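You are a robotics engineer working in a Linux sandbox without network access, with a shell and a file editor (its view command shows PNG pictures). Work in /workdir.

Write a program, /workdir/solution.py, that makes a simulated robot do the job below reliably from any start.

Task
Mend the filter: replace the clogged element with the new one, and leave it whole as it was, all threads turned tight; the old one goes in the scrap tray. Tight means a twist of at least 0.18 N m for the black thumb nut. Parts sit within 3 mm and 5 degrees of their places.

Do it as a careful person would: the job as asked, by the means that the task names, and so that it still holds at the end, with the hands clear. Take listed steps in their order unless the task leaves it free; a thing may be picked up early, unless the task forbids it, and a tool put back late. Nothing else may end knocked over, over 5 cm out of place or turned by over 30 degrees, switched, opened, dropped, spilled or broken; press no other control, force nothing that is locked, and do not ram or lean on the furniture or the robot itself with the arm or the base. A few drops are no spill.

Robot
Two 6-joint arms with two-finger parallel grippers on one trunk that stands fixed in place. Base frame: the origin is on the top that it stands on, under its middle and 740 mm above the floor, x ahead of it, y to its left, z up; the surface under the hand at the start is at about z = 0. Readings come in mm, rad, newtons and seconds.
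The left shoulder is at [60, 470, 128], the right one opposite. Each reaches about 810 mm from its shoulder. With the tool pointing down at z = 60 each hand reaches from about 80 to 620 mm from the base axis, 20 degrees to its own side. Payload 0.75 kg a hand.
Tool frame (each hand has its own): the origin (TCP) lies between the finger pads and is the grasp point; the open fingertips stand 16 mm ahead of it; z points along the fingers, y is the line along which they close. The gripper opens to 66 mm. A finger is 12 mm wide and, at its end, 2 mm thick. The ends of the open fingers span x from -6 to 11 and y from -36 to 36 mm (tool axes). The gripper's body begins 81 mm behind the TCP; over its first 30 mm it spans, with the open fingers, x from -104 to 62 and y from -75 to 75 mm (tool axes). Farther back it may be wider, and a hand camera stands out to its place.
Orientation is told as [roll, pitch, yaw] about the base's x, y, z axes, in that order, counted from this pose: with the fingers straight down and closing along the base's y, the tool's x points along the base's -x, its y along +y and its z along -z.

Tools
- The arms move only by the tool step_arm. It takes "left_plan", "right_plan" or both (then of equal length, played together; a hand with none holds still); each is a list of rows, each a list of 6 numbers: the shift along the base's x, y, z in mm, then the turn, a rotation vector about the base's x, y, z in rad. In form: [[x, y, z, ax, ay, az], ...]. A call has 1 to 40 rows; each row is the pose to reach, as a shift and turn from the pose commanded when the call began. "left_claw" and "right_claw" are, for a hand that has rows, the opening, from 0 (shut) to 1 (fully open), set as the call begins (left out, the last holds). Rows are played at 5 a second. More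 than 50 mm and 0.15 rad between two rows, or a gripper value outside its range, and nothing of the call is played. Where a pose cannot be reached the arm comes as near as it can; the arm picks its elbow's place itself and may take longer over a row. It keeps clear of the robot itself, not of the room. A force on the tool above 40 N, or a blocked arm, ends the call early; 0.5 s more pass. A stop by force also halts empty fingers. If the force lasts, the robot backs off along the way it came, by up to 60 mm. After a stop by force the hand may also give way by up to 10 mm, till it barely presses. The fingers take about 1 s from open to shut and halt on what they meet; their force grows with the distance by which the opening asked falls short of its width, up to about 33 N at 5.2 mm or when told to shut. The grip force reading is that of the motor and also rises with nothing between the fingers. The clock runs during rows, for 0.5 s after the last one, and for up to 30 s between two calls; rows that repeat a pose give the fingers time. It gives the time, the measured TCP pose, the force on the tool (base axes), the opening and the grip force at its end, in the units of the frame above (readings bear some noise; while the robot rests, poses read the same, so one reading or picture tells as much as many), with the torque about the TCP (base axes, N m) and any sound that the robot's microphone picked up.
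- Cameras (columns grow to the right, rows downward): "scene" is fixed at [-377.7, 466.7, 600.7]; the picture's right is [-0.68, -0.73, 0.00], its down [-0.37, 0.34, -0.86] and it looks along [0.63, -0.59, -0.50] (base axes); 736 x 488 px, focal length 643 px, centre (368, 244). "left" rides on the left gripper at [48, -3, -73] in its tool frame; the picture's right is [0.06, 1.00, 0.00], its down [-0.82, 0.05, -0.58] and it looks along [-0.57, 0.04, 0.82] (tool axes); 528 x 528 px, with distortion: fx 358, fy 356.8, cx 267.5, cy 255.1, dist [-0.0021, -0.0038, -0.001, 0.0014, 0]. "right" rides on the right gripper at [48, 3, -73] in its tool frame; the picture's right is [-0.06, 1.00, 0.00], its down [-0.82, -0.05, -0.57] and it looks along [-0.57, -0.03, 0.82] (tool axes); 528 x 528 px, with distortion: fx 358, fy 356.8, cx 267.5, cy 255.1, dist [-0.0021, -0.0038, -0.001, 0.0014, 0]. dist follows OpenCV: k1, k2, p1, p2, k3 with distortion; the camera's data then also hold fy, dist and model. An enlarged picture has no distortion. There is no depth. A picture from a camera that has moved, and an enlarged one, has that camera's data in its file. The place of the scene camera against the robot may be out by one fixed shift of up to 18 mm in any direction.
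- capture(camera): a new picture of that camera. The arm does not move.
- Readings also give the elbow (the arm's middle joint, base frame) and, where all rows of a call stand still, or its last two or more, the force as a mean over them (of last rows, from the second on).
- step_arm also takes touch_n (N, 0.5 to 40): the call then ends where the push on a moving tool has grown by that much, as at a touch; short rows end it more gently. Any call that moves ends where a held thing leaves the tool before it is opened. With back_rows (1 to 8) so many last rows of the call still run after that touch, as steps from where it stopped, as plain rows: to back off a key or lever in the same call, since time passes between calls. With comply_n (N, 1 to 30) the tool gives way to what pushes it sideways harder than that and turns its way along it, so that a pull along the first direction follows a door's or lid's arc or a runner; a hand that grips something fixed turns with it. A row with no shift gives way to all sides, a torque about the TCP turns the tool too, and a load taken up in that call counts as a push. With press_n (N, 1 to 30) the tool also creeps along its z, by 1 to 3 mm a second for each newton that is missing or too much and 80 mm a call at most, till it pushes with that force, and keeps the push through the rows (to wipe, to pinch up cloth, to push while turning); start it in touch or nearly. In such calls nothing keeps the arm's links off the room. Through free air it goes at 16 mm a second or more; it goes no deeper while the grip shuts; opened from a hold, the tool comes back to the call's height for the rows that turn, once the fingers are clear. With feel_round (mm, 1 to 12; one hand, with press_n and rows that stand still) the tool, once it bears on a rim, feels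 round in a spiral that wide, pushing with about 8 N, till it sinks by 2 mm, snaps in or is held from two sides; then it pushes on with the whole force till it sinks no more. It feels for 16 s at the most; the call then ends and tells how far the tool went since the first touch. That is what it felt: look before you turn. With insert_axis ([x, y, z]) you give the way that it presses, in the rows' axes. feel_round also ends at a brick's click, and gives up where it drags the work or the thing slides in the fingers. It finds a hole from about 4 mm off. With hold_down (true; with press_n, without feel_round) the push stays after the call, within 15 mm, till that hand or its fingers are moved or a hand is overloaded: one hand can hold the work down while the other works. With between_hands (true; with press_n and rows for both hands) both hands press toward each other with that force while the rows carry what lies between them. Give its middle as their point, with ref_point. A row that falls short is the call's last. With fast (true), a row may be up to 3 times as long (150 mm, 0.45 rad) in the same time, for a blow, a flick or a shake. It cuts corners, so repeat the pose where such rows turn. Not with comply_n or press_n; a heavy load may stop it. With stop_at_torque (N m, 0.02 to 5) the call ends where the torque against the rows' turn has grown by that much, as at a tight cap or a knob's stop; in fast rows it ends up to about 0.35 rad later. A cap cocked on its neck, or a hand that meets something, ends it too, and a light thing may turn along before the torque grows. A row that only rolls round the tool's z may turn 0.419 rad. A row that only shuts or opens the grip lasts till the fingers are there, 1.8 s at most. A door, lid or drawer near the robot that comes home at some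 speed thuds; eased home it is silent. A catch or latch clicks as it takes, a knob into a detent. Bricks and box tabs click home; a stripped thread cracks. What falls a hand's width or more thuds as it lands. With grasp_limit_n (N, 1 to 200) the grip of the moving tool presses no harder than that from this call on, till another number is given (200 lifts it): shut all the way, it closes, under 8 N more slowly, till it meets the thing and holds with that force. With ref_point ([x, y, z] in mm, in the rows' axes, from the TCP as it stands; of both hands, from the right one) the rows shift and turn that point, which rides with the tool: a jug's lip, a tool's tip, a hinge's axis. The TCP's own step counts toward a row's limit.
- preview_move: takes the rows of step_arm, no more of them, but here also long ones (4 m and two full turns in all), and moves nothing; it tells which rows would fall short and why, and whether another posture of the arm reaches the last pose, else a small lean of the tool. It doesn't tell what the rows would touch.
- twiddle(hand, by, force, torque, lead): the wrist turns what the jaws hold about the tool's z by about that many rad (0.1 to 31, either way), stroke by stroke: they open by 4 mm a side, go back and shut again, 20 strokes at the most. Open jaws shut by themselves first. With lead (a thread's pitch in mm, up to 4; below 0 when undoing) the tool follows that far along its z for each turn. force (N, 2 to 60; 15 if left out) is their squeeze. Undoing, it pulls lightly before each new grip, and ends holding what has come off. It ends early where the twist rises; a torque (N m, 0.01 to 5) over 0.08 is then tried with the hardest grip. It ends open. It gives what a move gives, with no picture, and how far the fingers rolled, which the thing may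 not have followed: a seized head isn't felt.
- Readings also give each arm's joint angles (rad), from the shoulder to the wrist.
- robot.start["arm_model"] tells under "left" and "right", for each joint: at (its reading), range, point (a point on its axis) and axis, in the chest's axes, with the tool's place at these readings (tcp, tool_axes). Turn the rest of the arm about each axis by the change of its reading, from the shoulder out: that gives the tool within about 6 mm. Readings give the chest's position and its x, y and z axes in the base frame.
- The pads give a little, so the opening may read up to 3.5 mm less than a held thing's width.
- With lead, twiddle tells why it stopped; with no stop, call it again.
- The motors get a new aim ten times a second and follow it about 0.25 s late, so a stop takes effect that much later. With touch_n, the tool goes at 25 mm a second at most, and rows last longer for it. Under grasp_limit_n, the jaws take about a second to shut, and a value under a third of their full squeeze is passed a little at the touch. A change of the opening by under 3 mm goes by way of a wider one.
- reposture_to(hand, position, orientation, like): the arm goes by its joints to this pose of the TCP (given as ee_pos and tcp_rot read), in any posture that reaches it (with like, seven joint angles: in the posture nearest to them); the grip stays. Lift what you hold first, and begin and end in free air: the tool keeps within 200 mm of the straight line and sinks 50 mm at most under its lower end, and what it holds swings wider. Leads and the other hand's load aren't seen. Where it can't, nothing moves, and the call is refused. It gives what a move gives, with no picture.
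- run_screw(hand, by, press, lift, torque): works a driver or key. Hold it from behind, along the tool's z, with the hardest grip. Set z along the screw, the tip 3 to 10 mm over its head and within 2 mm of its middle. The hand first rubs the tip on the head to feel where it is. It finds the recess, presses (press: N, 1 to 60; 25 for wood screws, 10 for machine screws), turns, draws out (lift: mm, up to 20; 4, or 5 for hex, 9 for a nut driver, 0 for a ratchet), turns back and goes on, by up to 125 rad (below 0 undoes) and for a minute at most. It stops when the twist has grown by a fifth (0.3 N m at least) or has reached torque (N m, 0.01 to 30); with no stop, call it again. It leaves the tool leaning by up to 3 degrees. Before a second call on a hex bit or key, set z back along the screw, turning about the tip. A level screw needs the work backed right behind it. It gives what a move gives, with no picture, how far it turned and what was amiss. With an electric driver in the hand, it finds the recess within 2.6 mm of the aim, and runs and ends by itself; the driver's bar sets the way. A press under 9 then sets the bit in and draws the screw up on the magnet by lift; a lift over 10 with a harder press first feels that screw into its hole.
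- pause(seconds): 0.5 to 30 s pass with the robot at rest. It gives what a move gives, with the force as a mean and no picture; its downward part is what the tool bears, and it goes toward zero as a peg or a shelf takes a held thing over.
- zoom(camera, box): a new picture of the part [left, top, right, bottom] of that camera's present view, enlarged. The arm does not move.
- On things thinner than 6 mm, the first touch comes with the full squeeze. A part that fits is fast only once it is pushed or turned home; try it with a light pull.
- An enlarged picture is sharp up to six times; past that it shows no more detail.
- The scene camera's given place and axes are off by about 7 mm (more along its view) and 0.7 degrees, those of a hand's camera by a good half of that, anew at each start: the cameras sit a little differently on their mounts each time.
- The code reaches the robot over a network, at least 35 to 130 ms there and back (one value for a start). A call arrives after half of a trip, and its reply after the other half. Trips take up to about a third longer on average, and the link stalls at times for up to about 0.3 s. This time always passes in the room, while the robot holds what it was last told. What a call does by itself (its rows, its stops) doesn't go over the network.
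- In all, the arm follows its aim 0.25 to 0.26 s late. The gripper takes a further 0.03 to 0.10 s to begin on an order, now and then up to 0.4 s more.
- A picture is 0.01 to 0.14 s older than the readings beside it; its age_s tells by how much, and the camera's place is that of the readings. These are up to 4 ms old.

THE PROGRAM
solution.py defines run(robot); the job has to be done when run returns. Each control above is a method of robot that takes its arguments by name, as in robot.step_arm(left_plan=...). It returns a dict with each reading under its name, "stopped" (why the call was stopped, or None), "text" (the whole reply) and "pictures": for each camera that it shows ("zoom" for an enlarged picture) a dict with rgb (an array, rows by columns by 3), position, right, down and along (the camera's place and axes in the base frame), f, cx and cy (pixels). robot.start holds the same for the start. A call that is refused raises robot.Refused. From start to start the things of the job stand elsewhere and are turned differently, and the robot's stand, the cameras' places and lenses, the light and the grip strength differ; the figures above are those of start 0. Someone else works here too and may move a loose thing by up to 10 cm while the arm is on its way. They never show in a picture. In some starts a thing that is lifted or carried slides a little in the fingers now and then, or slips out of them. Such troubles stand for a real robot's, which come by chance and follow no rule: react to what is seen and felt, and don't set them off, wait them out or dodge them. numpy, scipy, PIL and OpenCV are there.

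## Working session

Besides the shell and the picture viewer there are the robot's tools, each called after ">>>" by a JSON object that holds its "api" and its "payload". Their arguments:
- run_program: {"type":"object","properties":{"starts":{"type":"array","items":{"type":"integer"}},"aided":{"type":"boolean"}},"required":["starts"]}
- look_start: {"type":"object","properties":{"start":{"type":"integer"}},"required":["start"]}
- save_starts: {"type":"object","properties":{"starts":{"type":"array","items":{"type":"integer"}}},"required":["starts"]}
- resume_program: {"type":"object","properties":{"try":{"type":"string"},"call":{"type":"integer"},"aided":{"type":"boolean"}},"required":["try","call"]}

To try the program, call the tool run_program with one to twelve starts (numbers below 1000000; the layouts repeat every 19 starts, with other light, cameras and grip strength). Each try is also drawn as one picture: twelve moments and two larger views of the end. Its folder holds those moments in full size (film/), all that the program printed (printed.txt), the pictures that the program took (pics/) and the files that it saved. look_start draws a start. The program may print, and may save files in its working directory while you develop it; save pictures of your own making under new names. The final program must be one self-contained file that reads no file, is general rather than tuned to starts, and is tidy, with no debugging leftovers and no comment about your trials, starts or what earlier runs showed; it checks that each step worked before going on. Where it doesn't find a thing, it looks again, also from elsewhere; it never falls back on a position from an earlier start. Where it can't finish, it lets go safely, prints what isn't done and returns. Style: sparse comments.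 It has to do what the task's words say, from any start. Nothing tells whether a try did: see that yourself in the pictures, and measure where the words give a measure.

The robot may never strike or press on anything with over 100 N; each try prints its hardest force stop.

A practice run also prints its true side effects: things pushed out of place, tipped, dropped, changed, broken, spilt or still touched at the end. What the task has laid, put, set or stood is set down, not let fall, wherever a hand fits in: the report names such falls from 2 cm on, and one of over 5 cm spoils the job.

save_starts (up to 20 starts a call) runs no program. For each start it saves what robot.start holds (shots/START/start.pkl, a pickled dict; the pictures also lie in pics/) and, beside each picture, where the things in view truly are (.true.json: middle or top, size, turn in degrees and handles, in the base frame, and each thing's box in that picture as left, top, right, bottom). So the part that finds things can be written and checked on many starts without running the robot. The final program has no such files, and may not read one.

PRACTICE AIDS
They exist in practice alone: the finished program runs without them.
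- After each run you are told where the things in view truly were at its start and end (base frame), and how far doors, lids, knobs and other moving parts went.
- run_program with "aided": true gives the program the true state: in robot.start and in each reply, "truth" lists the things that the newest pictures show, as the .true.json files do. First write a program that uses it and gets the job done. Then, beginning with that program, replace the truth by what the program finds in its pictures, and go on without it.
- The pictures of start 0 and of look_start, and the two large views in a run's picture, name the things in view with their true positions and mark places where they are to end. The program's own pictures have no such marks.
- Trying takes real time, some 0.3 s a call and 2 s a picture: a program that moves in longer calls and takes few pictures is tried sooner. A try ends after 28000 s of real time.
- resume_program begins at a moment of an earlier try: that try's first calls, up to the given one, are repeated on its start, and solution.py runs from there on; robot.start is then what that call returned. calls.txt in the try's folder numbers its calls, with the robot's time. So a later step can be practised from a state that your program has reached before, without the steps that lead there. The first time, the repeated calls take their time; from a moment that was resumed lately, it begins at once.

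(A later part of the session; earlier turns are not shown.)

```bash
cd /workdir; wc -l src/*.py; cat src/a_vision.py
```

```text
  407 src/a_vision.py
  285 src/b_arm.py
  773 src/c_job.py
 1465 total
"""Replaces the clogged element of the vacuum filter. Lengths are in mm, angles in rad."""
import contextlib
import itertools
from dataclasses import dataclass, field, replace

import cv2
import numpy as np
from scipy import ndimage
from scipy.spatial import Delaunay
from scipy.spatial.transform import Rotation

UP = np.array([0.0, 0.0, 1.0])
DOWN = np.diag([-1.0, 1.0, -1.0])
SCREWS = np.array([[x, y, 11.0] for x in (-35, 35) for y in (-50, 50)])
ROD_TIP = 123.4
PITCH = 1.0
STANDING = (2, 2, 2, 0.01, 0.01, 0.01)
LYING = (2, 2, 2, 0.02, 0.02, 0.08)
SHADES = {"dark": (-0.8, -0.8, -0.8), "blue": (-1.5, -1.5, 3), "pale": (3, -6, 3), "clear": (5, -10, 5),
          "orange": (1.5, -1.5, 0)}


@dataclass(eq=False)
class Part:
    """A round part. Its pose is the middle of its top and the axis that points out of the top.

    Its figure serves to find it and its edges to measure it; other edges show when it lies or stands on its head.
    Each entry is a cylinder: radius, depths of its two ends, the stretches of its outline that show, and the shade
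    by which the inside stands out.
    """
    name: str
    width: float
    height: float
    seat: float
    grip_depth: float
    figure: tuple
    edges: tuple
    lying_edges: tuple
    inverted_edges: tuple = ()
    bright_caps: bool = None
    fitted: bool = True
    fell: bool = False
    top: np.ndarray = None
    axis: np.ndarray = field(default_factory=UP.copy)

    def middle(self):
        return self.top - self.axis * self.height / 2

    def upright(self):
        return self.axis[2] > 0.9

    def lying(self):
        return abs(self.axis[2]) < 0.5

    def resting(self, axis):
        """The part as it looks with its axis so."""
        if axis[2] > 0.9:
            return self
        edges = self.inverted_edges if axis[2] < -0.5 else self.lying_edges
        return replace(self, edges=edges, figure=[edge for edge in edges if edge[-1] != "any"], bright_caps=None)

    def extent(self, top, axis):
        ring = heading(np.arange(8) * np.pi / 4) @ onto(UP, axis).T * self.width * 0.55
        return np.vstack([top + ring, top - axis * self.height + ring])


CAP = (19.85, 0.5, 3.6, "upper lower", "blue")
NEW_ELEMENT = Part("new element", width=39.0, height=56.0, seat=107.0, grip_depth=17.0,
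                   figure=(CAP, (19.5, 0.5, 56.0, "upper lower sides", "pale")),
                   edges=(CAP, (19.85, 3.6, 55.6, "lower", "blue"),
                          (5.1, 0.0, 0.0, "ring", "any"), (4.1, 1.0, 1.0, "ring", "any")),
                   lying_edges=(CAP, (19.85, 52.4, 55.6, "upper lower", "blue"), (19.2, 4.0, 52.0, "sides", "any")),
                   bright_caps=True, fitted=False)
OLD_ELEMENT = replace(NEW_ELEMENT, name="clogged element", grip_depth=12.0, bright_caps=False, fitted=True, figure=(CAP,))
BOWL = Part("bowl", width=57.0, height=72.0, seat=116.0, grip_depth=17.0,
            figure=((28.0, 2.5, 72.0, "upper lower sides", "clear"),),
            edges=((25.5, 0.0, 0.0, "ring", "any"), (29.0, 4.0, 4.0, "ring", "any"), (3.75, 0.0, 0.0, "ring", "any"),
                   (26.3, 8.0, 8.0, "upper", "any"), (28.95, 4.0, 72.0, "lower", "any"), (28.6, 4.0, 72.0, "sides", "any")),
            lying_edges=((28.9, 4.0, 72.0, "lower sides", "clear"), (25.5, 0.0, 0.0, "upper", "clear"),
                         (28.9, 68.0, 72.0, "sides", "any"), (29.0, 4.0, 4.0, "upper", "any")),
            inverted_edges=((28.9, 4.0, 72.0, "upper lower sides", "clear"), (26.5, 72.0, 72.0, "ring", "any"),
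                            (3.75, 0.0, 0.0, "ring", "any"), (3.75, 4.0, 4.0, "ring", "any")))
NUT = Part("thumb nut", width=29.0, height=19.0, seat=135.0, grip_depth=0.0,
           figure=((14.5, 0.9, 12.0, "upper lower", "dark"), (14.5, 0.9, 12.0, "upper lower", "pale")),
           edges=((15.0, 0.9, 13.0, "upper", "dark"), (14.75, 0.9, 13.0, "lower", "any"),
                  (3.4, 0.6, 0.6, "ring", "any"), (4.05, 0.0, 0.0, "ring", "any")),
           lying_edges=((14.8, 0.5, 13.0, "upper lower sides", "dark"), (7.0, 15.0, 19.0, "lower sides", "dark")),
           inverted_edges=((14.8, 0.9, 13.0, "upper lower", "dark"),
                           (7.0, 18.5, 18.5, "ring", "any"), (6.4, 19.0, 19.0, "ring", "any"), (3.4, 18.4, 18.4, "ring", "any")))


class Trouble(Exception):
    pass


def turn(vector):
    return Rotation.from_rotvec(vector).as_matrix()


def turn_of(matrix):
    return Rotation.from_matrix(matrix).as_rotvec()


def norm(v):
    return np.linalg.norm(v, axis=-1)


def unit(v):
    return v / np.maximum(norm(v), 1e-9)[..., None]


def dot(a, b):
    return (a * b).sum(-1)


def flat(v):
    return v * [1, 1, 0]


def heading(angle):
    return np.stack([np.cos(angle), np.sin(angle), np.zeros_like(angle)], -1)


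def pointing_down(yaw, lean=0.0):
    return turn(UP * yaw) @ turn([0, -lean, 0]) @ DOWN


def onto(a, b):
    """The least rotation that takes the direction a to b."""
    across = np.cross(a, b)
    return turn(unit(across) * np.arctan2(norm(across), a @ b))


def lattice(*ranges):
    return np.stack(np.meshgrid(*ranges, indexing="ij"), -1)


def level_grid(centre, half, step):
    a = np.arange(-half, half + step / 2, step)
    return centre + lattice(a, a, [0.0])[:, :, 0]


def best_motion(points, normals, gaps, pivot, sigma, scale, gone=0.0):
    """The shift and turn about the pivot that move points by the gaps along their normals, heedless of strays."""
    rows, x = np.c_[normals, np.cross(points - pivot, normals)] * sigma, np.zeros(6)
    for width in (8, 4, 2, 1, 1, 1):
        weight = 1 / ((width * scale) ** 2 + (rows @ x - gaps) ** 2)
        x = np.linalg.solve(rows.T @ (rows * weight[:, None]) + np.eye(6), rows.T @ (weight * gaps) - gone / sigma)
    return x * sigma


class View:
    """A picture with its camera, and the pose and opening of the fingers that stand in it."""

    def __init__(self, picture, position=None, axes=None, hand=None):
        self.picture, self.hand = picture, hand
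        self.position = np.array(picture["position"], float) if position is None else position
        self.axes = np.c_[picture["right"], picture["down"], picture["along"]] if axes is None else axes
        self.focal = np.array([picture["f"], picture.get("fy", picture["f"])])
        self.centre = np.array([picture["cx"], picture["cy"]])
        self.size = np.array(picture["rgb"].shape[1::-1])

    def moved(self, shift, rotation, pivot):
        def carry(point):
            return pivot + shift + rotation @ (point - pivot)
        hand = self.hand and (carry(self.hand[0]), rotation @ self.hand[1], self.hand[2])
        return View(self.picture, carry(self.position), rotation @ self.axes, hand)

    def project(self, points):
        local = (points - self.position) @ self.axes
        x, y = (local[..., i] / np.maximum(local[..., 2], 1.0) for i in (0, 1))
        k1, k2, p1, p2 = self.picture.get("dist", np.zeros(4))[:4]
        r = np.minimum(x * x + y * y, 2.0)
        gain = 1 + r * (k1 + r * k2)
        return self.centre + self.focal * np.stack([x * gain + 2 * p1 * x * y + p2 * (r + 2 * x * x),
                                                    y * gain + 2 * p2 * x * y + p1 * (r + 2 * y * y)], -1)

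    def pixel_size(self, point):
        return max((point - self.position) @ self.axes[:, 2], 1.0) / self.focal[0]

    def shows(self, points):
        pixels = self.project(points)
        seen = np.all((pixels > 2) & (pixels < self.size - 2), -1)
        if self.hand:
            tcp, rotation, opening = self.hand
            eye, ray = (self.position - tcp) @ rotation, (points - self.position) @ rotation
            for x in (12, -4):
                way = (x - eye[0]) / np.minimum(ray[..., 0], -1e-3)
                hit = eye + ray * way[..., None]
                seen &= (way > 1) | (hit[..., 2] > 18) | (abs(hit[..., 1]) < opening / 2 - 1.5)
        return seen

    def colours(self, points, blur=0.7):
        pixels = (self.project(points) - 0.5).reshape(-1, 2).T[::-1]
        image = cv2.GaussianBlur(self.picture["rgb"].astype(np.float32), (0, 0), blur)
        values = [ndimage.map_coordinates(image[..., i], pixels, order=1, mode="nearest") for i in range(3)]
        return np.stack(values, -1).reshape(points.shape)

    def contrast(self, shade, points, outward, span):
        """How much the shade falls across each point of an outline; about 1 at a plain edge."""
        blur = np.clip(0.3 * span / self.pixel_size(points.reshape(-1, 3).mean(0)), 0.7, 6)
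        pair = self.colours(np.stack([points - span * outward, points + span * outward]), blur)
        return measure(shade, pair[0] - pair[1]) / (pair.mean((0, -1)) + 15)

    def edges(self, shade, points, outward, reach):
        """How far out from each point of an outline the picture's edge lies, and how strong it is."""
        pixel = self.pixel_size(points.mean(0))
        step = max(reach / 16, pixel / 2)
        offsets = np.arange(-21, 22) * step
        profile = self.colours(points[:, None] + offsets[:, None] * outward[:, None], max(0.7, step / pixel))
        slope = measure(shade, -6 * ndimage.gaussian_filter1d(profile, 1.2, order=1, axis=1))
        slope /= profile.mean((1, 2))[:, None] + 15
        near = np.maximum(1 - 0.6 * (offsets / reach) ** 2, 0)
        best = (np.sqrt(np.maximum(slope, 0)) * near)[:, 1:-1].argmax(1) + 1
        a, b, c = (slope[np.arange(len(best)), best + i] for i in (-1, 0, 1))
        return offsets[best] + step * np.clip(0.5 * (a - c) / np.minimum(a - 2 * b + c, -1e-9), -1, 1), b


def measure(shade, colours):
    return 6 * norm(colours) if shade == "any" else colours @ np.array(SHADES[shade], np.float32)


def is_mat(colours):
    return measure("pale", colours) < -0.9 * (colours.mean(-1) + 15)


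def is_tray(colours):
    return measure("orange", colours) > 0.6 * (colours.mean(-1) + 15)


def outline(eye, top, axis, radius, start, end, stretches, count):
    """Points on the outline of cylinders as seen from the eye, and the outward directions there."""
    top, axis = top[..., None, :], axis[..., None, :]
    height = dot(eye - top, axis)
    radial = eye - top - height[..., None] * axis
    front, side = unit(radial), unit(np.cross(axis, radial))
    graze = np.arccos(np.minimum(radius / np.maximum(norm(radial), 1e-6), 1))
    t = (np.arange(count) + 0.5) / count * 2 - 1
    near, far = t * graze, np.pi + t * (np.pi - graze)
    points, outward = [], []
    for stretch in stretches.split():
        angle, depth = {"upper": (np.where(height > -start, far, near), start),
                        "lower": (np.where(height < -end, far, near), end),
                        "sides": (np.sign(t) * graze, (start + abs(t) * (end - start))[:, None]),
                        "ring": (np.pi * t + 0 * graze, start)}[stretch]
        spoke = np.cos(angle)[..., None] * front + np.sin(angle)[..., None] * side
        point = top - depth * axis + radius * spoke
        normal = spoke
        if stretch != "sides":
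            normal = unit(np.cross(np.cross(axis, spoke), point - eye))
            away = spoke if stretch == "ring" else spoke + axis * (1e-3 if stretch == "upper" else -1e-3)
            normal = normal * np.sign(dot(normal, away))[..., None]
        points.append(point)
        outward.append(normal)
    return np.concatenate(points, -2), np.concatenate(outward, -2)


def trace(view, edges, top, axis, reach, faint=0.15):
    """The edges that the picture shows near a part's pose: points, normals, gaps, and how many were looked for."""
    found, wanted = [], 0
    for radius, start, end, stretches, shade in edges:
        points, outward = outline(view.position, top, axis, radius, start, end, stretches, 36)
        gaps, strength = view.edges(shade, points, outward, min(reach, radius / 2))
        spread = norm(np.gradient(view.project(points), axis=0)) > 0.3
        seen = view.shows(points) & view.shows(points + outward) & spread
        found.append(np.c_[points, outward, gaps][seen & (strength > faint)])
        wanted += seen.sum()
    found = np.vstack(found)
    return found[:, :3], found[:, 3:6], found[:, 6], wanted


def refine(view, edges, top, axis, sigma):
    """Fits a part's pose to the picture; also gives the share of its edges that agree."""
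    gone, fine = np.zeros(6), 0.12 + 0.3 * view.pixel_size(top)
    for reach in np.geomspace(3.0, 4 * fine, 4):
        points, normals, gaps, _ = trace(view, edges, top, axis, reach)
        motion = best_motion(points, normals, gaps, top, np.array(sigma, float), max(fine, reach / 8), gone)
        top, axis, gone = top + motion[:3], turn(motion[3:]) @ axis, gone + motion
    _, _, gaps, wanted = trace(view, edges, top, axis, 8 * fine, 0.25)
    return top, axis, np.sum(abs(gaps) < 2 * fine + 0.1) / max(wanted, 60)


def likeness(view, figure, tops, axes, span, count=8):
    """How well a figure stands out at each of many poses, up to 1."""
    scores = []
    for *cylinder, shade in figure:
        points, outward = outline(view.position, tops, axes, *cylinder, count)
        seen = view.shows(points)
        score = np.clip(view.contrast(shade, points, outward, span), -0.5, 1)
        scores.append((score * seen).sum(-1) / np.maximum(seen.sum(-1), 0.8 * seen.shape[-1]))
    return np.mean(scores, 0)


def best_poses(view, figure, tops, axes, step, count):
    """Those of the given poses at which a figure stands out most, well apart and best first, with their scores."""
    tops, axes = (a.reshape(-1, 3) for a in np.broadcast_arrays(tops, axes))
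    score, seen, found = np.zeros(len(tops)), view.shows(tops), []
    if seen.any():
        score[seen] = likeness(view, figure, tops[seen], axes[seen], *((0.6, 16) if step <= 1 else (0.9 * step, 8)))
    while len(found) < count and score.max() > 0.2:
        best = score.argmax()
        found.append((tops[best], axes[best], score[best]))
        score[norm(tops - tops[best]) + 40 * norm(axes - axes[best]) < 4 * step] = 0
    return found


def locate(view, part, tops, axes, step, sigma=STANDING):
    """Poses near the given ones where the part may be: top, axis and share of agreeing edges; best first."""
    fits = []
    for top, axis, _ in best_poses(view, part.edges if step <= 1 else part.figure, tops, axes, step, 5):
        top, axis, share = refine(view, part.edges, top, axis, sigma)
        red, _, blue = np.median(view.colours(top + 13 * heading(np.arange(7)) @ onto(UP, axis).T), 0)
        if part.bright_caps in (None, blue - red > 85):
            fits.append((top, axis, share))
    return sorted(fits, key=lambda fit: -fit[2])


def locate_fallen(view, part, middle, slack):
    """Poses in which a part may rest near a place, be it upright, on its side or on its head, with their scores."""
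    span, sideways = np.arange(-slack, slack + 1, 2), heading(np.arange(24) * np.pi / 24)
    floor, fits = flat(middle) + lattice(span, span, [-6, 0, 6])[..., None, :], []
    rests = [(UP[None], part.height, STANDING), (sideways, part.width, LYING)]
    if part.inverted_edges:
        rests += [(-sideways, part.width, LYING), (-UP[None], part.height, STANDING)]
    for axes, height, sigma in rests:
        shape = part.resting(axes[0])
        poses = locate(view, shape, floor + (UP * height + axes * part.height) / 2, axes, 2.0, sigma)
        for top, axis, _ in poses[:1]:
            depths = np.arange(-6, 7, 2)[:, None] * unit(top - view.position)
            poses += locate(view, shape, level_grid(top, 2, 1.0)[..., None, :] + depths, axis, 1.0, sigma)
        fits += [(top, axis, share * likeness(view, shape.figure, top, axis, 1.2, 16)) for top, axis, share in poses]
    return sorted(fits, key=lambda fit: -fit[2])


def find_mount(view, opening):
    """How far a hand camera (view in tool axes) truly sits from its given place, told by the open fingers."""
    y, points, outward = opening / 2, [], []
    for side in ([1, -1, 1], [1, 1, 1]):
        for a, b, count in (([7.95, y, 16], [-0.35, y, 16], 10), ([-1.6, y, 14.5], [-5.35, y, -8], 16),
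                            ([13.35, y + 5.3, -2], [9.35, y + 0.55, 14.5], 16)):
            line = np.linspace(a, b, count) * side
            points.append(line)
            outward.append(unit(np.cross(line - view.position, line[-1] - line[0])) * side[1])
    points, outward = np.vstack(points), np.vstack(outward)
    span = np.arange(-12, 12.1, 1.0)
    shifts = lattice(span, span, np.arange(-16, 17, 2)).reshape(-1, 3)
    mount = shifts[np.clip(view.contrast("dark", points - shifts[:, None], outward, 0.8), -0.5, 0.5).mean(1).argmax()]
    for reach in (1.4, 0.9, 0.6):
        gaps, strength = view.edges("dark", points - mount, outward, reach)
        good = strength > 0.15
        mount = mount - best_motion(points[good], outward[good], gaps[good], 0.0,
                                    np.array([4, 4, 5, 1e-6, 1e-6, 1e-6]), 0.12, np.r_[-mount, 0, 0, 0])[:3]
    return mount, np.mean(good & (abs(gaps) < 0.3))


def screw_spots(view, centre, half):
    """Places on the level of the plate's screws that look like a bright ring round a dark hole, and how much so."""
    step = 0.25
    grid = level_grid(flat(centre) + UP * SCREWS[0, 2], half, step)
    grey = view.colours(grid, 0.5).mean(2)
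    r = np.hypot(*np.mgrid[-14:15, -14:15]) * step
    window = ((r < 3.3) / np.sum(r < 3.3)).astype(np.float32)
    ring = np.interp(r, [1.5, 2.4], [0, 1]).astype(np.float32)
    ring -= (ring * window).sum()
    ring /= np.sqrt((ring ** 2 * window).sum())
    spread = cv2.filter2D(grey ** 2, -1, window) - cv2.filter2D(grey, -1, window) ** 2
    match = cv2.filter2D(grey, -1, ring * window) / np.sqrt(np.maximum(spread, 0) + 9)
    peaks = np.argwhere(((match == ndimage.maximum_filter(match, 9)) & (match > 0.78))[1:-1, 1:-1]) + 1
    spots = []
    for i, j in peaks[np.argsort(-match[tuple(peaks.T)])[:14]]:
        fine = [0.5 * (a - c) / min(a - 2 * b + c, -1e-9) for a, b, c in (match[i - 1:i + 2, j], match[i, j - 1:j + 2])]
        spots.append([*(grid[i, j, :2] + step * np.array(fine)), match[i, j]])
    return np.array(spots).reshape(-1, 3)


def match_screws(spots, screws, slack, swing):
    """Pairs of a screw and the spot where it shows, for the pattern shifted and turned within the given bounds."""
    seen, model = spots[:, 0] + 1j * spots[:, 1], screws[:, 0] + 1j * screws[:, 1]
    best, pairs = 0.0, []
    for (i, j), (a, b) in itertools.product(itertools.permutations(range(len(seen)), 2),
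                                            itertools.combinations(range(4), 2)):
        spin = (seen[j] - seen[i]) / (model[b] - model[a])
        placed = (model - model[a]) * spin + seen[i]
        shift = abs(placed.mean() - model.mean())
        if abs(abs(spin) - 1) > 0.12 or abs(np.angle(spin)) > swing or shift > slack:
            continue
        gaps = abs(placed[:, None] - seen)
        hits = [(k, gaps[k].argmin()) for k in range(4) if gaps[k].min() < min(5, slack)]
        score = sum(spots[n, 2] for _, n in hits) - shift / 100
        if score > best:
            best, pairs = score, [(screws[k], np.r_[spots[n, :2], screws[k, 2]]) for k, n in hits]
    return pairs


def line_up(eye, pairs, pivot, sigma, scale):
    """The shift and turn about the pivot that put each pair's first point on the line of sight to its second."""
    model, seen = (np.array(points) for points in zip(*pairs))
    rays = unit(seen - eye)
    across = unit(np.cross(rays, [1.0, 0, 0]))
    normals = np.vstack([across, np.cross(rays, across)])
    shift, rotation = np.zeros(3), np.eye(3)
    for width in (30, 10, 3, 1, 1):
        points = np.tile((model - pivot) @ rotation.T + pivot + shift, (2, 1))
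        gaps = dot(eye - points, normals)
        motion = best_motion(points, normals, gaps, pivot + shift, sigma, width * scale, np.r_[shift, turn_of(rotation)])
        shift, rotation = shift + motion[:3], turn(motion[3:]) @ rotation
    return shift, rotation, abs(gaps).max()
```

```bash
cd /workdir; cat src/b_arm.py
```

```text
class Rig:
    """The robot and its latest readings."""

    def __init__(self, robot):
        self.robot, self.state = robot, robot.start

    def step(self, **arguments):
        self.state = self.robot.step_arm(**arguments)
        return self.state["stopped"]

    def picture(self, camera, box=None):
        if box is None:
            return self.robot.capture(camera=camera)["pictures"][camera]
        return self.robot.zoom(camera=camera, box=box)["pictures"]["zoom"]


class Arm:
    """One arm. Poses are true ones: the readings, corrected by joint offsets that its camera has measured.

    The aim is what the joints were last told; the play tells where each stands in its dead band, from -1 to 1.
    """

    def __init__(self, rig, side):
        self.rig, self.side = rig, side
        model = rig.robot.start["arm_model"][side]
        self.used = [j for j, axis in enumerate(model["axis"]) if np.any(axis)]
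        chest = np.array(rig.state["chest position"])
        self.axes = unit(np.array(model["axis"])[self.used])
        self.pivots = np.array(model["point"])[self.used] + chest
        self.zero, self.limits = np.array(model["at"])[self.used], np.array(model["range"])[self.used]
        self.tcp = np.array(model["tcp"]) + chest
        self.tool = Rotation.from_matrix(np.array(model["tool_axes"]).T).as_matrix()
        self.offsets, self.play = np.zeros(6), np.zeros(6)
        self.aim = self.eye = self.load = self.load_top = self.load_axis = self.load_height = None

    def read(self, name):
        return np.array(self.rig.state[f"{self.side}_{name}"], float)

    def chain(self, q):
        """The tool's position, rotation and Jacobian at the given joint angles."""
        rotation, shift, axes, pivots = np.eye(3), np.zeros(3), [], []
        for axis, pivot, own in zip(self.axes, self.pivots, turn(self.axes * (q - self.zero)[:, None])):
            axes.append(rotation @ axis)
            pivots.append(rotation @ pivot + shift)
            shift = shift + rotation @ (pivot - own @ pivot)
            rotation = rotation @ own
        tcp = rotation @ self.tcp + shift
        return tcp, rotation @ self.tool, np.vstack([np.cross(axes, tcp - np.array(pivots)).T, np.transpose(axes)])

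    def solve(self, position, rotation, q):
        """Joint angles for a pose, from q on; None where there are none."""
        scale = np.array([1, 1, 1, 200, 200, 200])
        for _ in range(40):
            p, r, jac = self.chain(q)
            error = np.r_[position - p, turn_of(rotation @ r.T)] * scale
            if norm(error) < 0.02:
                return q
            jac = jac * scale[:, None]
            step = np.linalg.solve(jac.T @ jac + 20 * np.eye(6), jac.T @ error)
            q = q + step * min(1.0, 0.4 / abs(step).max())
        return None

    def posture(self, position, rotation, spare_roll=-np.inf):
        """Joint angles for a pose that lies well within reach and keeps the elbow off the side wall, else None."""
        q = self.solve(position, rotation, self.zero)
        if q is None:
            return None
        q[5] = (q[5] + np.pi) % (2 * np.pi) - np.pi
        shoulder, upper = turn(self.axes[:2] * (q - self.zero)[:2, None])
        outward = (shoulder @ upper @ (self.pivots[2] - self.pivots[1]))[1] * np.sign(self.pivots[0, 1])
        room = np.minimum(q - self.offsets - self.limits[:, 0], self.limits[:, 1] - q + self.offsets)
        return q if outward < 55 and np.all(room > [0.1, 0.05, 0.45, 0.1, 0.05, spare_roll]) else None

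    def reaches(self, position, rotation, lift):
        return all(self.posture(position + UP * height, rotation, 0.4) is not None for height in (0, lift))

    def within_reach(self, position, rotation):
        """The position, drawn toward the middle of the arm's reach as far as need be."""
        for _ in range(30):
            if self.posture(position, rotation) is not None:
                return position
            spoke = position - self.pivots[1]
            position = position + 8 * unit(350 * unit(flat(spoke)) - flat(spoke) - 0.3 * UP * spoke[2])
        raise Trouble(f"a pose is out of the {self.side} arm's reach")

    def bearing(self, position):
        return np.arctan2(*(position - self.pivots[0])[1::-1])

    def joints(self):
        """The joint readings are coarse; the tool's read pose refines them."""
        q = self.read("joint angles")[self.used]
        p, r, jac = self.chain(q)
        rotation = Rotation.from_euler("xyz", self.read("tcp_rot")).as_matrix() @ DOWN
        weight = 1 / np.array([0.12] * 3 + [0.002] * 3)
        error, jac = np.r_[self.read("ee_pos") - p, turn_of(rotation @ r.T)] * weight, jac * weight[:, None]
        return q + np.linalg.solve(jac.T @ jac + np.eye(6) / 0.0007 ** 2, jac.T @ error) + self.offsets

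    def pose(self):
        return self.chain(self.joints())[:2]

    def correct(self, shift, rotation, pivot):
        """Takes note that the hand truly stands so much shifted and turned about the pivot."""
        q = self.joints()
        p, r, _ = self.chain(q)
        true = self.solve(pivot + shift + rotation @ (p - pivot), rotation @ r, q)
        if true is not None:
            self.offsets = self.offsets + true - q

    def lag(self, q):
        """How far each joint sags from its aim, and how far it trails it through friction."""
        reach = norm(flat(self.chain(q)[0] - self.pivots[0]))
        return np.array([[0, -0.039 * reach, -7.5, 0, 0, 0], [2.3, 0.03 * reach, 6.5, 2, 4, 2.5]]) / 1000

    def take_aim(self):
        """Commands a pose outright, so that the aim is known."""
        q = self.joints() - self.offsets
        self.aim, self.play = q + self.lag(q)[0], np.zeros(6)
        p, r, _ = self.chain(self.aim)
        orientation = Rotation.from_matrix(r @ DOWN).as_euler("xyz")
        with contextlib.suppress(self.rig.robot.Refused):
            self.rig.state = self.rig.robot.reposture_to(hand=self.side, position=p.tolist(),
                                                         orientation=orientation.tolist(),
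                                                         like=self.read("joint angles").tolist())

    def follow(self, path, claw=None, **options):
        """Plays a path of joint angles, with each joint's lag taken up beforehand. Tells why it stopped, if so."""
        if claw is not None:
            options[f"{self.side}_claw"] = float(np.clip(claw / 66, 0, 1))
        for first in range(0, len(path), 40):
            goals = np.vstack([self.joints(), path[first:first + 40]]) - self.offsets
            play, aims = self.play, []
            sag, band = self.lag(goals[0])
            strain = np.clip(self.aim - goals[0] - sag - band * play, -band - 0.003, band + 0.003)
            for last, goal in zip(goals, goals[1:]):
                play = np.where(abs(goal - last) > 5e-4, np.sign(goal - last), play)
                sag, band = self.lag(goal)
                aims.append(goal + sag + band * play + strain)
            p0, r0, _ = self.chain(self.aim)
            rows = [[*(p - p0), *turn_of(r @ r0.T)] for p, r, _ in map(self.chain, aims)]
            stopped = self.rig.step(**{f"{self.side}_plan": np.round(rows, 5).tolist()}, **options)
            q = self.joints() - self.offsets
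            sag, band = self.lag(q)
            self.aim, self.play = aims[-1], np.clip((aims[-1] - q - sag - strain) / band, -1, 1)
            if stopped:
                self.take_aim()
            if self.load and self.read("opening") < self.load.width - 12:
                self.load.fell = True
                raise Trouble(f"the {self.unload().name} slipped out of the fingers")
            if stopped:
                return stopped
        return None

    def go(self, position, rotation=None, pace=25.0, **options):
        """Moves along a straight line; pace is the longest row."""
        path = [self.joints()]
        p0, r0, _ = self.chain(path[0])
        rotation = r0 if rotation is None else rotation
        goal = self.posture(position, rotation, 0.1)
        roll = 0.0 if goal is None or abs(goal[5] - path[0][5]) < 0.8 else goal[5] - path[0][5]
        spin = turn_of(rotation @ turn(-UP * roll) @ r0.T)
        count = int(np.ceil(1.5 * max(norm(position - p0) / pace, (norm(spin) + abs(roll)) / 0.1, 0.1)))
        for t in np.linspace(0, 1, count + 1)[1:]:
            t = t * t * (3 - 2 * t)
            path.append(self.solve(p0 + t * (position - p0), turn(t * spin) @ r0 @ turn(UP * t * roll), path[-1]))
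            if path[-1] is None:
                raise Trouble(f"a move leads out of the {self.side} arm's reach")
        return self.follow(path[1:], **options)

    def rise(self, height, **options):
        p, r = self.pose()
        return self.go(p + UP * height, r, **options)

    def settle(self, position, rotation, tolerance=0.5, height=1.5, point=np.zeros(3), tries=8):
        """Brings a point of the tool (tool axes) to where it lies in the given pose; the wrist does the last bit."""
        if norm(self.pose()[0] - position) > 6 + height or norm(turn_of(rotation @ self.pose()[1].T)) > 0.04:
            self.go(position, rotation, pace=15)
        weight = np.array([1, 1, 0.5, 50, 50, 30])
        for _ in range(tries):
            q = self.joints()
            p, r, jac = self.chain(q)
            jac[:3] += np.cross(jac[3:].T, r @ point).T
            error = np.r_[position + rotation @ point - p - r @ point, turn_of(rotation @ r.T)]
            log('      settle', error[:3], np.degrees(error[3:]))  #D
            near = abs(error[2]) < height and norm(error[3:5]) < 0.02 and norm(error[:2]) < 2.5
            if near and norm(error[:2]) < tolerance:
                return True
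            if near and r[2, 2] < -0.97:
                step = np.r_[0, 0, 0, np.linalg.solve(jac[:2, 3:5], error[:2]), 0]
            else:
                if abs(np.linalg.solve(jac, error)[1]) < 0.004:
                    jac[:, 1] = 0
                jac *= weight[:, None]
                step = np.linalg.solve(jac.T @ jac + 200 * np.eye(6), jac.T @ (error * weight))
            self.follow([q + 0.85 * step] * 2)
        return False

    def roll_to(self, angle, pace=0.4, **options):
        """Turns the last joint alone; its angle grows clockwise as seen from behind the tool."""
        q = self.joints()
        rolls = np.linspace(0, angle - q[5], int(np.ceil(abs(angle - q[5]) / pace)) + 1)
        return self.follow(q + rolls[:, None] * np.eye(6)[5], **options)

    def feel_round(self):
        """Presses down and feels round for the hole."""
        self.rig.step(**{f"{self.side}_plan": [[0] * 6] * 5}, press_n=8, feel_round=3, insert_axis=[0, 0, -1])
        self.take_aim()

    def twist(self):
        """The torque against a clockwise roll."""
        return -self.read("moment") @ self.pose()[1][:, 2]

    def claw(self, opening, **options):
        travel = abs(opening - self.read("opening")) if opening else 20
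        return self.follow([self.joints()] * int(2 + travel / 15), claw=opening, **options)

    def hold(self, part, up=UP):
        """Takes note of the gripped part, which is to be set down with the given direction upward."""
        p, r = self.pose()
        self.load, self.load_height = part, part.height if abs(up @ part.axis) > 0.7 else part.width
        self.load_top, self.load_axis = (part.middle() + up * self.load_height / 2 - p) @ r * [1, 0, 1], up @ r

    def held(self):
        """The top and the upward direction of the part in the fingers."""
        p, r = self.pose()
        return p + r @ self.load_top, r @ self.load_axis

    def foot_height(self):
        return self.held()[0][2] - self.load_height

    def unload(self):
        part, self.load = self.load, None
        part.top = self.held()[0]
        return part

    def pose_for(self, foot, rotation):
        """The hand's pose, near the rotation, that holds the part upright with its foot at the place."""
        rotation = onto(rotation @ self.load_axis, UP) @ rotation
        return foot + UP * self.load_height - rotation @ self.load_top, rotation

    def measure_load(self):
        """Measures how the part sits in the fingers; it may have slid and tipped in them."""
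        if self.load.fell:
            return False
        (top, axis), (p, r) = self.held(), self.pose()
        view = self.look(self.load.extent(top, axis), 10)
        tops = top + lattice(np.arange(-4, 5), [0], np.arange(-6, 23))[..., None, :] @ r.T
        axes = turn(np.arange(-3, 4)[:, None] * 0.05 * r[:, 1]) @ axis
        fits = locate(view, self.load, tops, axes, 1.0, (2, 2, 2, 0.03, 0.03, 0.03))
        keep('view', name='load', view=view.__dict__, part=self.load.name, top=top, axis=axis, truth=self.rig.robot.truth)  #D
        log('   load', self.load.name, [((t - p) @ r, np.degrees(a @ r)[:2], round(s, 2)) for t, a, s in fits[:1]], brief(self, self.load))  #D
        if not fits or fits[0][2] < 0.62:
            return False
        if abs(((fits[0][0] - top) @ r)[2]) > 3: log('! slid', self.load.name, (fits[0][0] - top) @ r, np.degrees(fits[0][1] @ r)[:2])  #D
        self.load_top, self.load_axis = (fits[0][0] - p) @ r, fits[0][1] @ r
        return True

    def camera(self, position, rotation):
        """The camera as it stands with the hand in a pose."""
        return self.eye.moved(position, rotation, np.zeros(3))

    def look(self, points=None, margin=4.0):
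        """A picture of the hand's camera, enlarged round the points if any are given."""
        p, r = self.pose()
        camera, box = self.camera(p, r), None
        if points is not None:
            pixels, margin = camera.project(points), margin / camera.pixel_size(points.mean(0))
            low, high = np.maximum(pixels.min(0) - margin, 0), np.minimum(pixels.max(0) + margin, camera.size)
            half = camera.size / 2 * np.clip(((high - low) / camera.size).max(), 1 / 6, 1)
            middle = np.clip((low + high) / 2, half, camera.size - half)
            box = np.r_[middle - half, middle + half].round().astype(int).tolist()
        view = View(self.rig.picture(self.side, box), camera.position, camera.axes, (p, r, float(self.read("opening"))))
        keep('look', view=view.__dict__, side=self.side, load=self.load and self.load.name, truth=self.rig.robot.truth)  #D
        return view

    def measure_mount(self):
        """Finds the camera's true place on the hand."""
        p, r, _ = self.chain(self.joints() - self.offsets)
        given = View(self.rig.picture(self.side)).moved(-p, r.T, p)
        mount, share = find_mount(given, float(self.read("opening")))
        self.eye = given.moved(mount, np.eye(3), np.zeros(3))
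        log('mount', self.side, mount, round(share, 2))  #D
        keep('mount', view=given.__dict__, mount=mount, opening=float(self.read("opening")))  #D
        return share > 0.7
```

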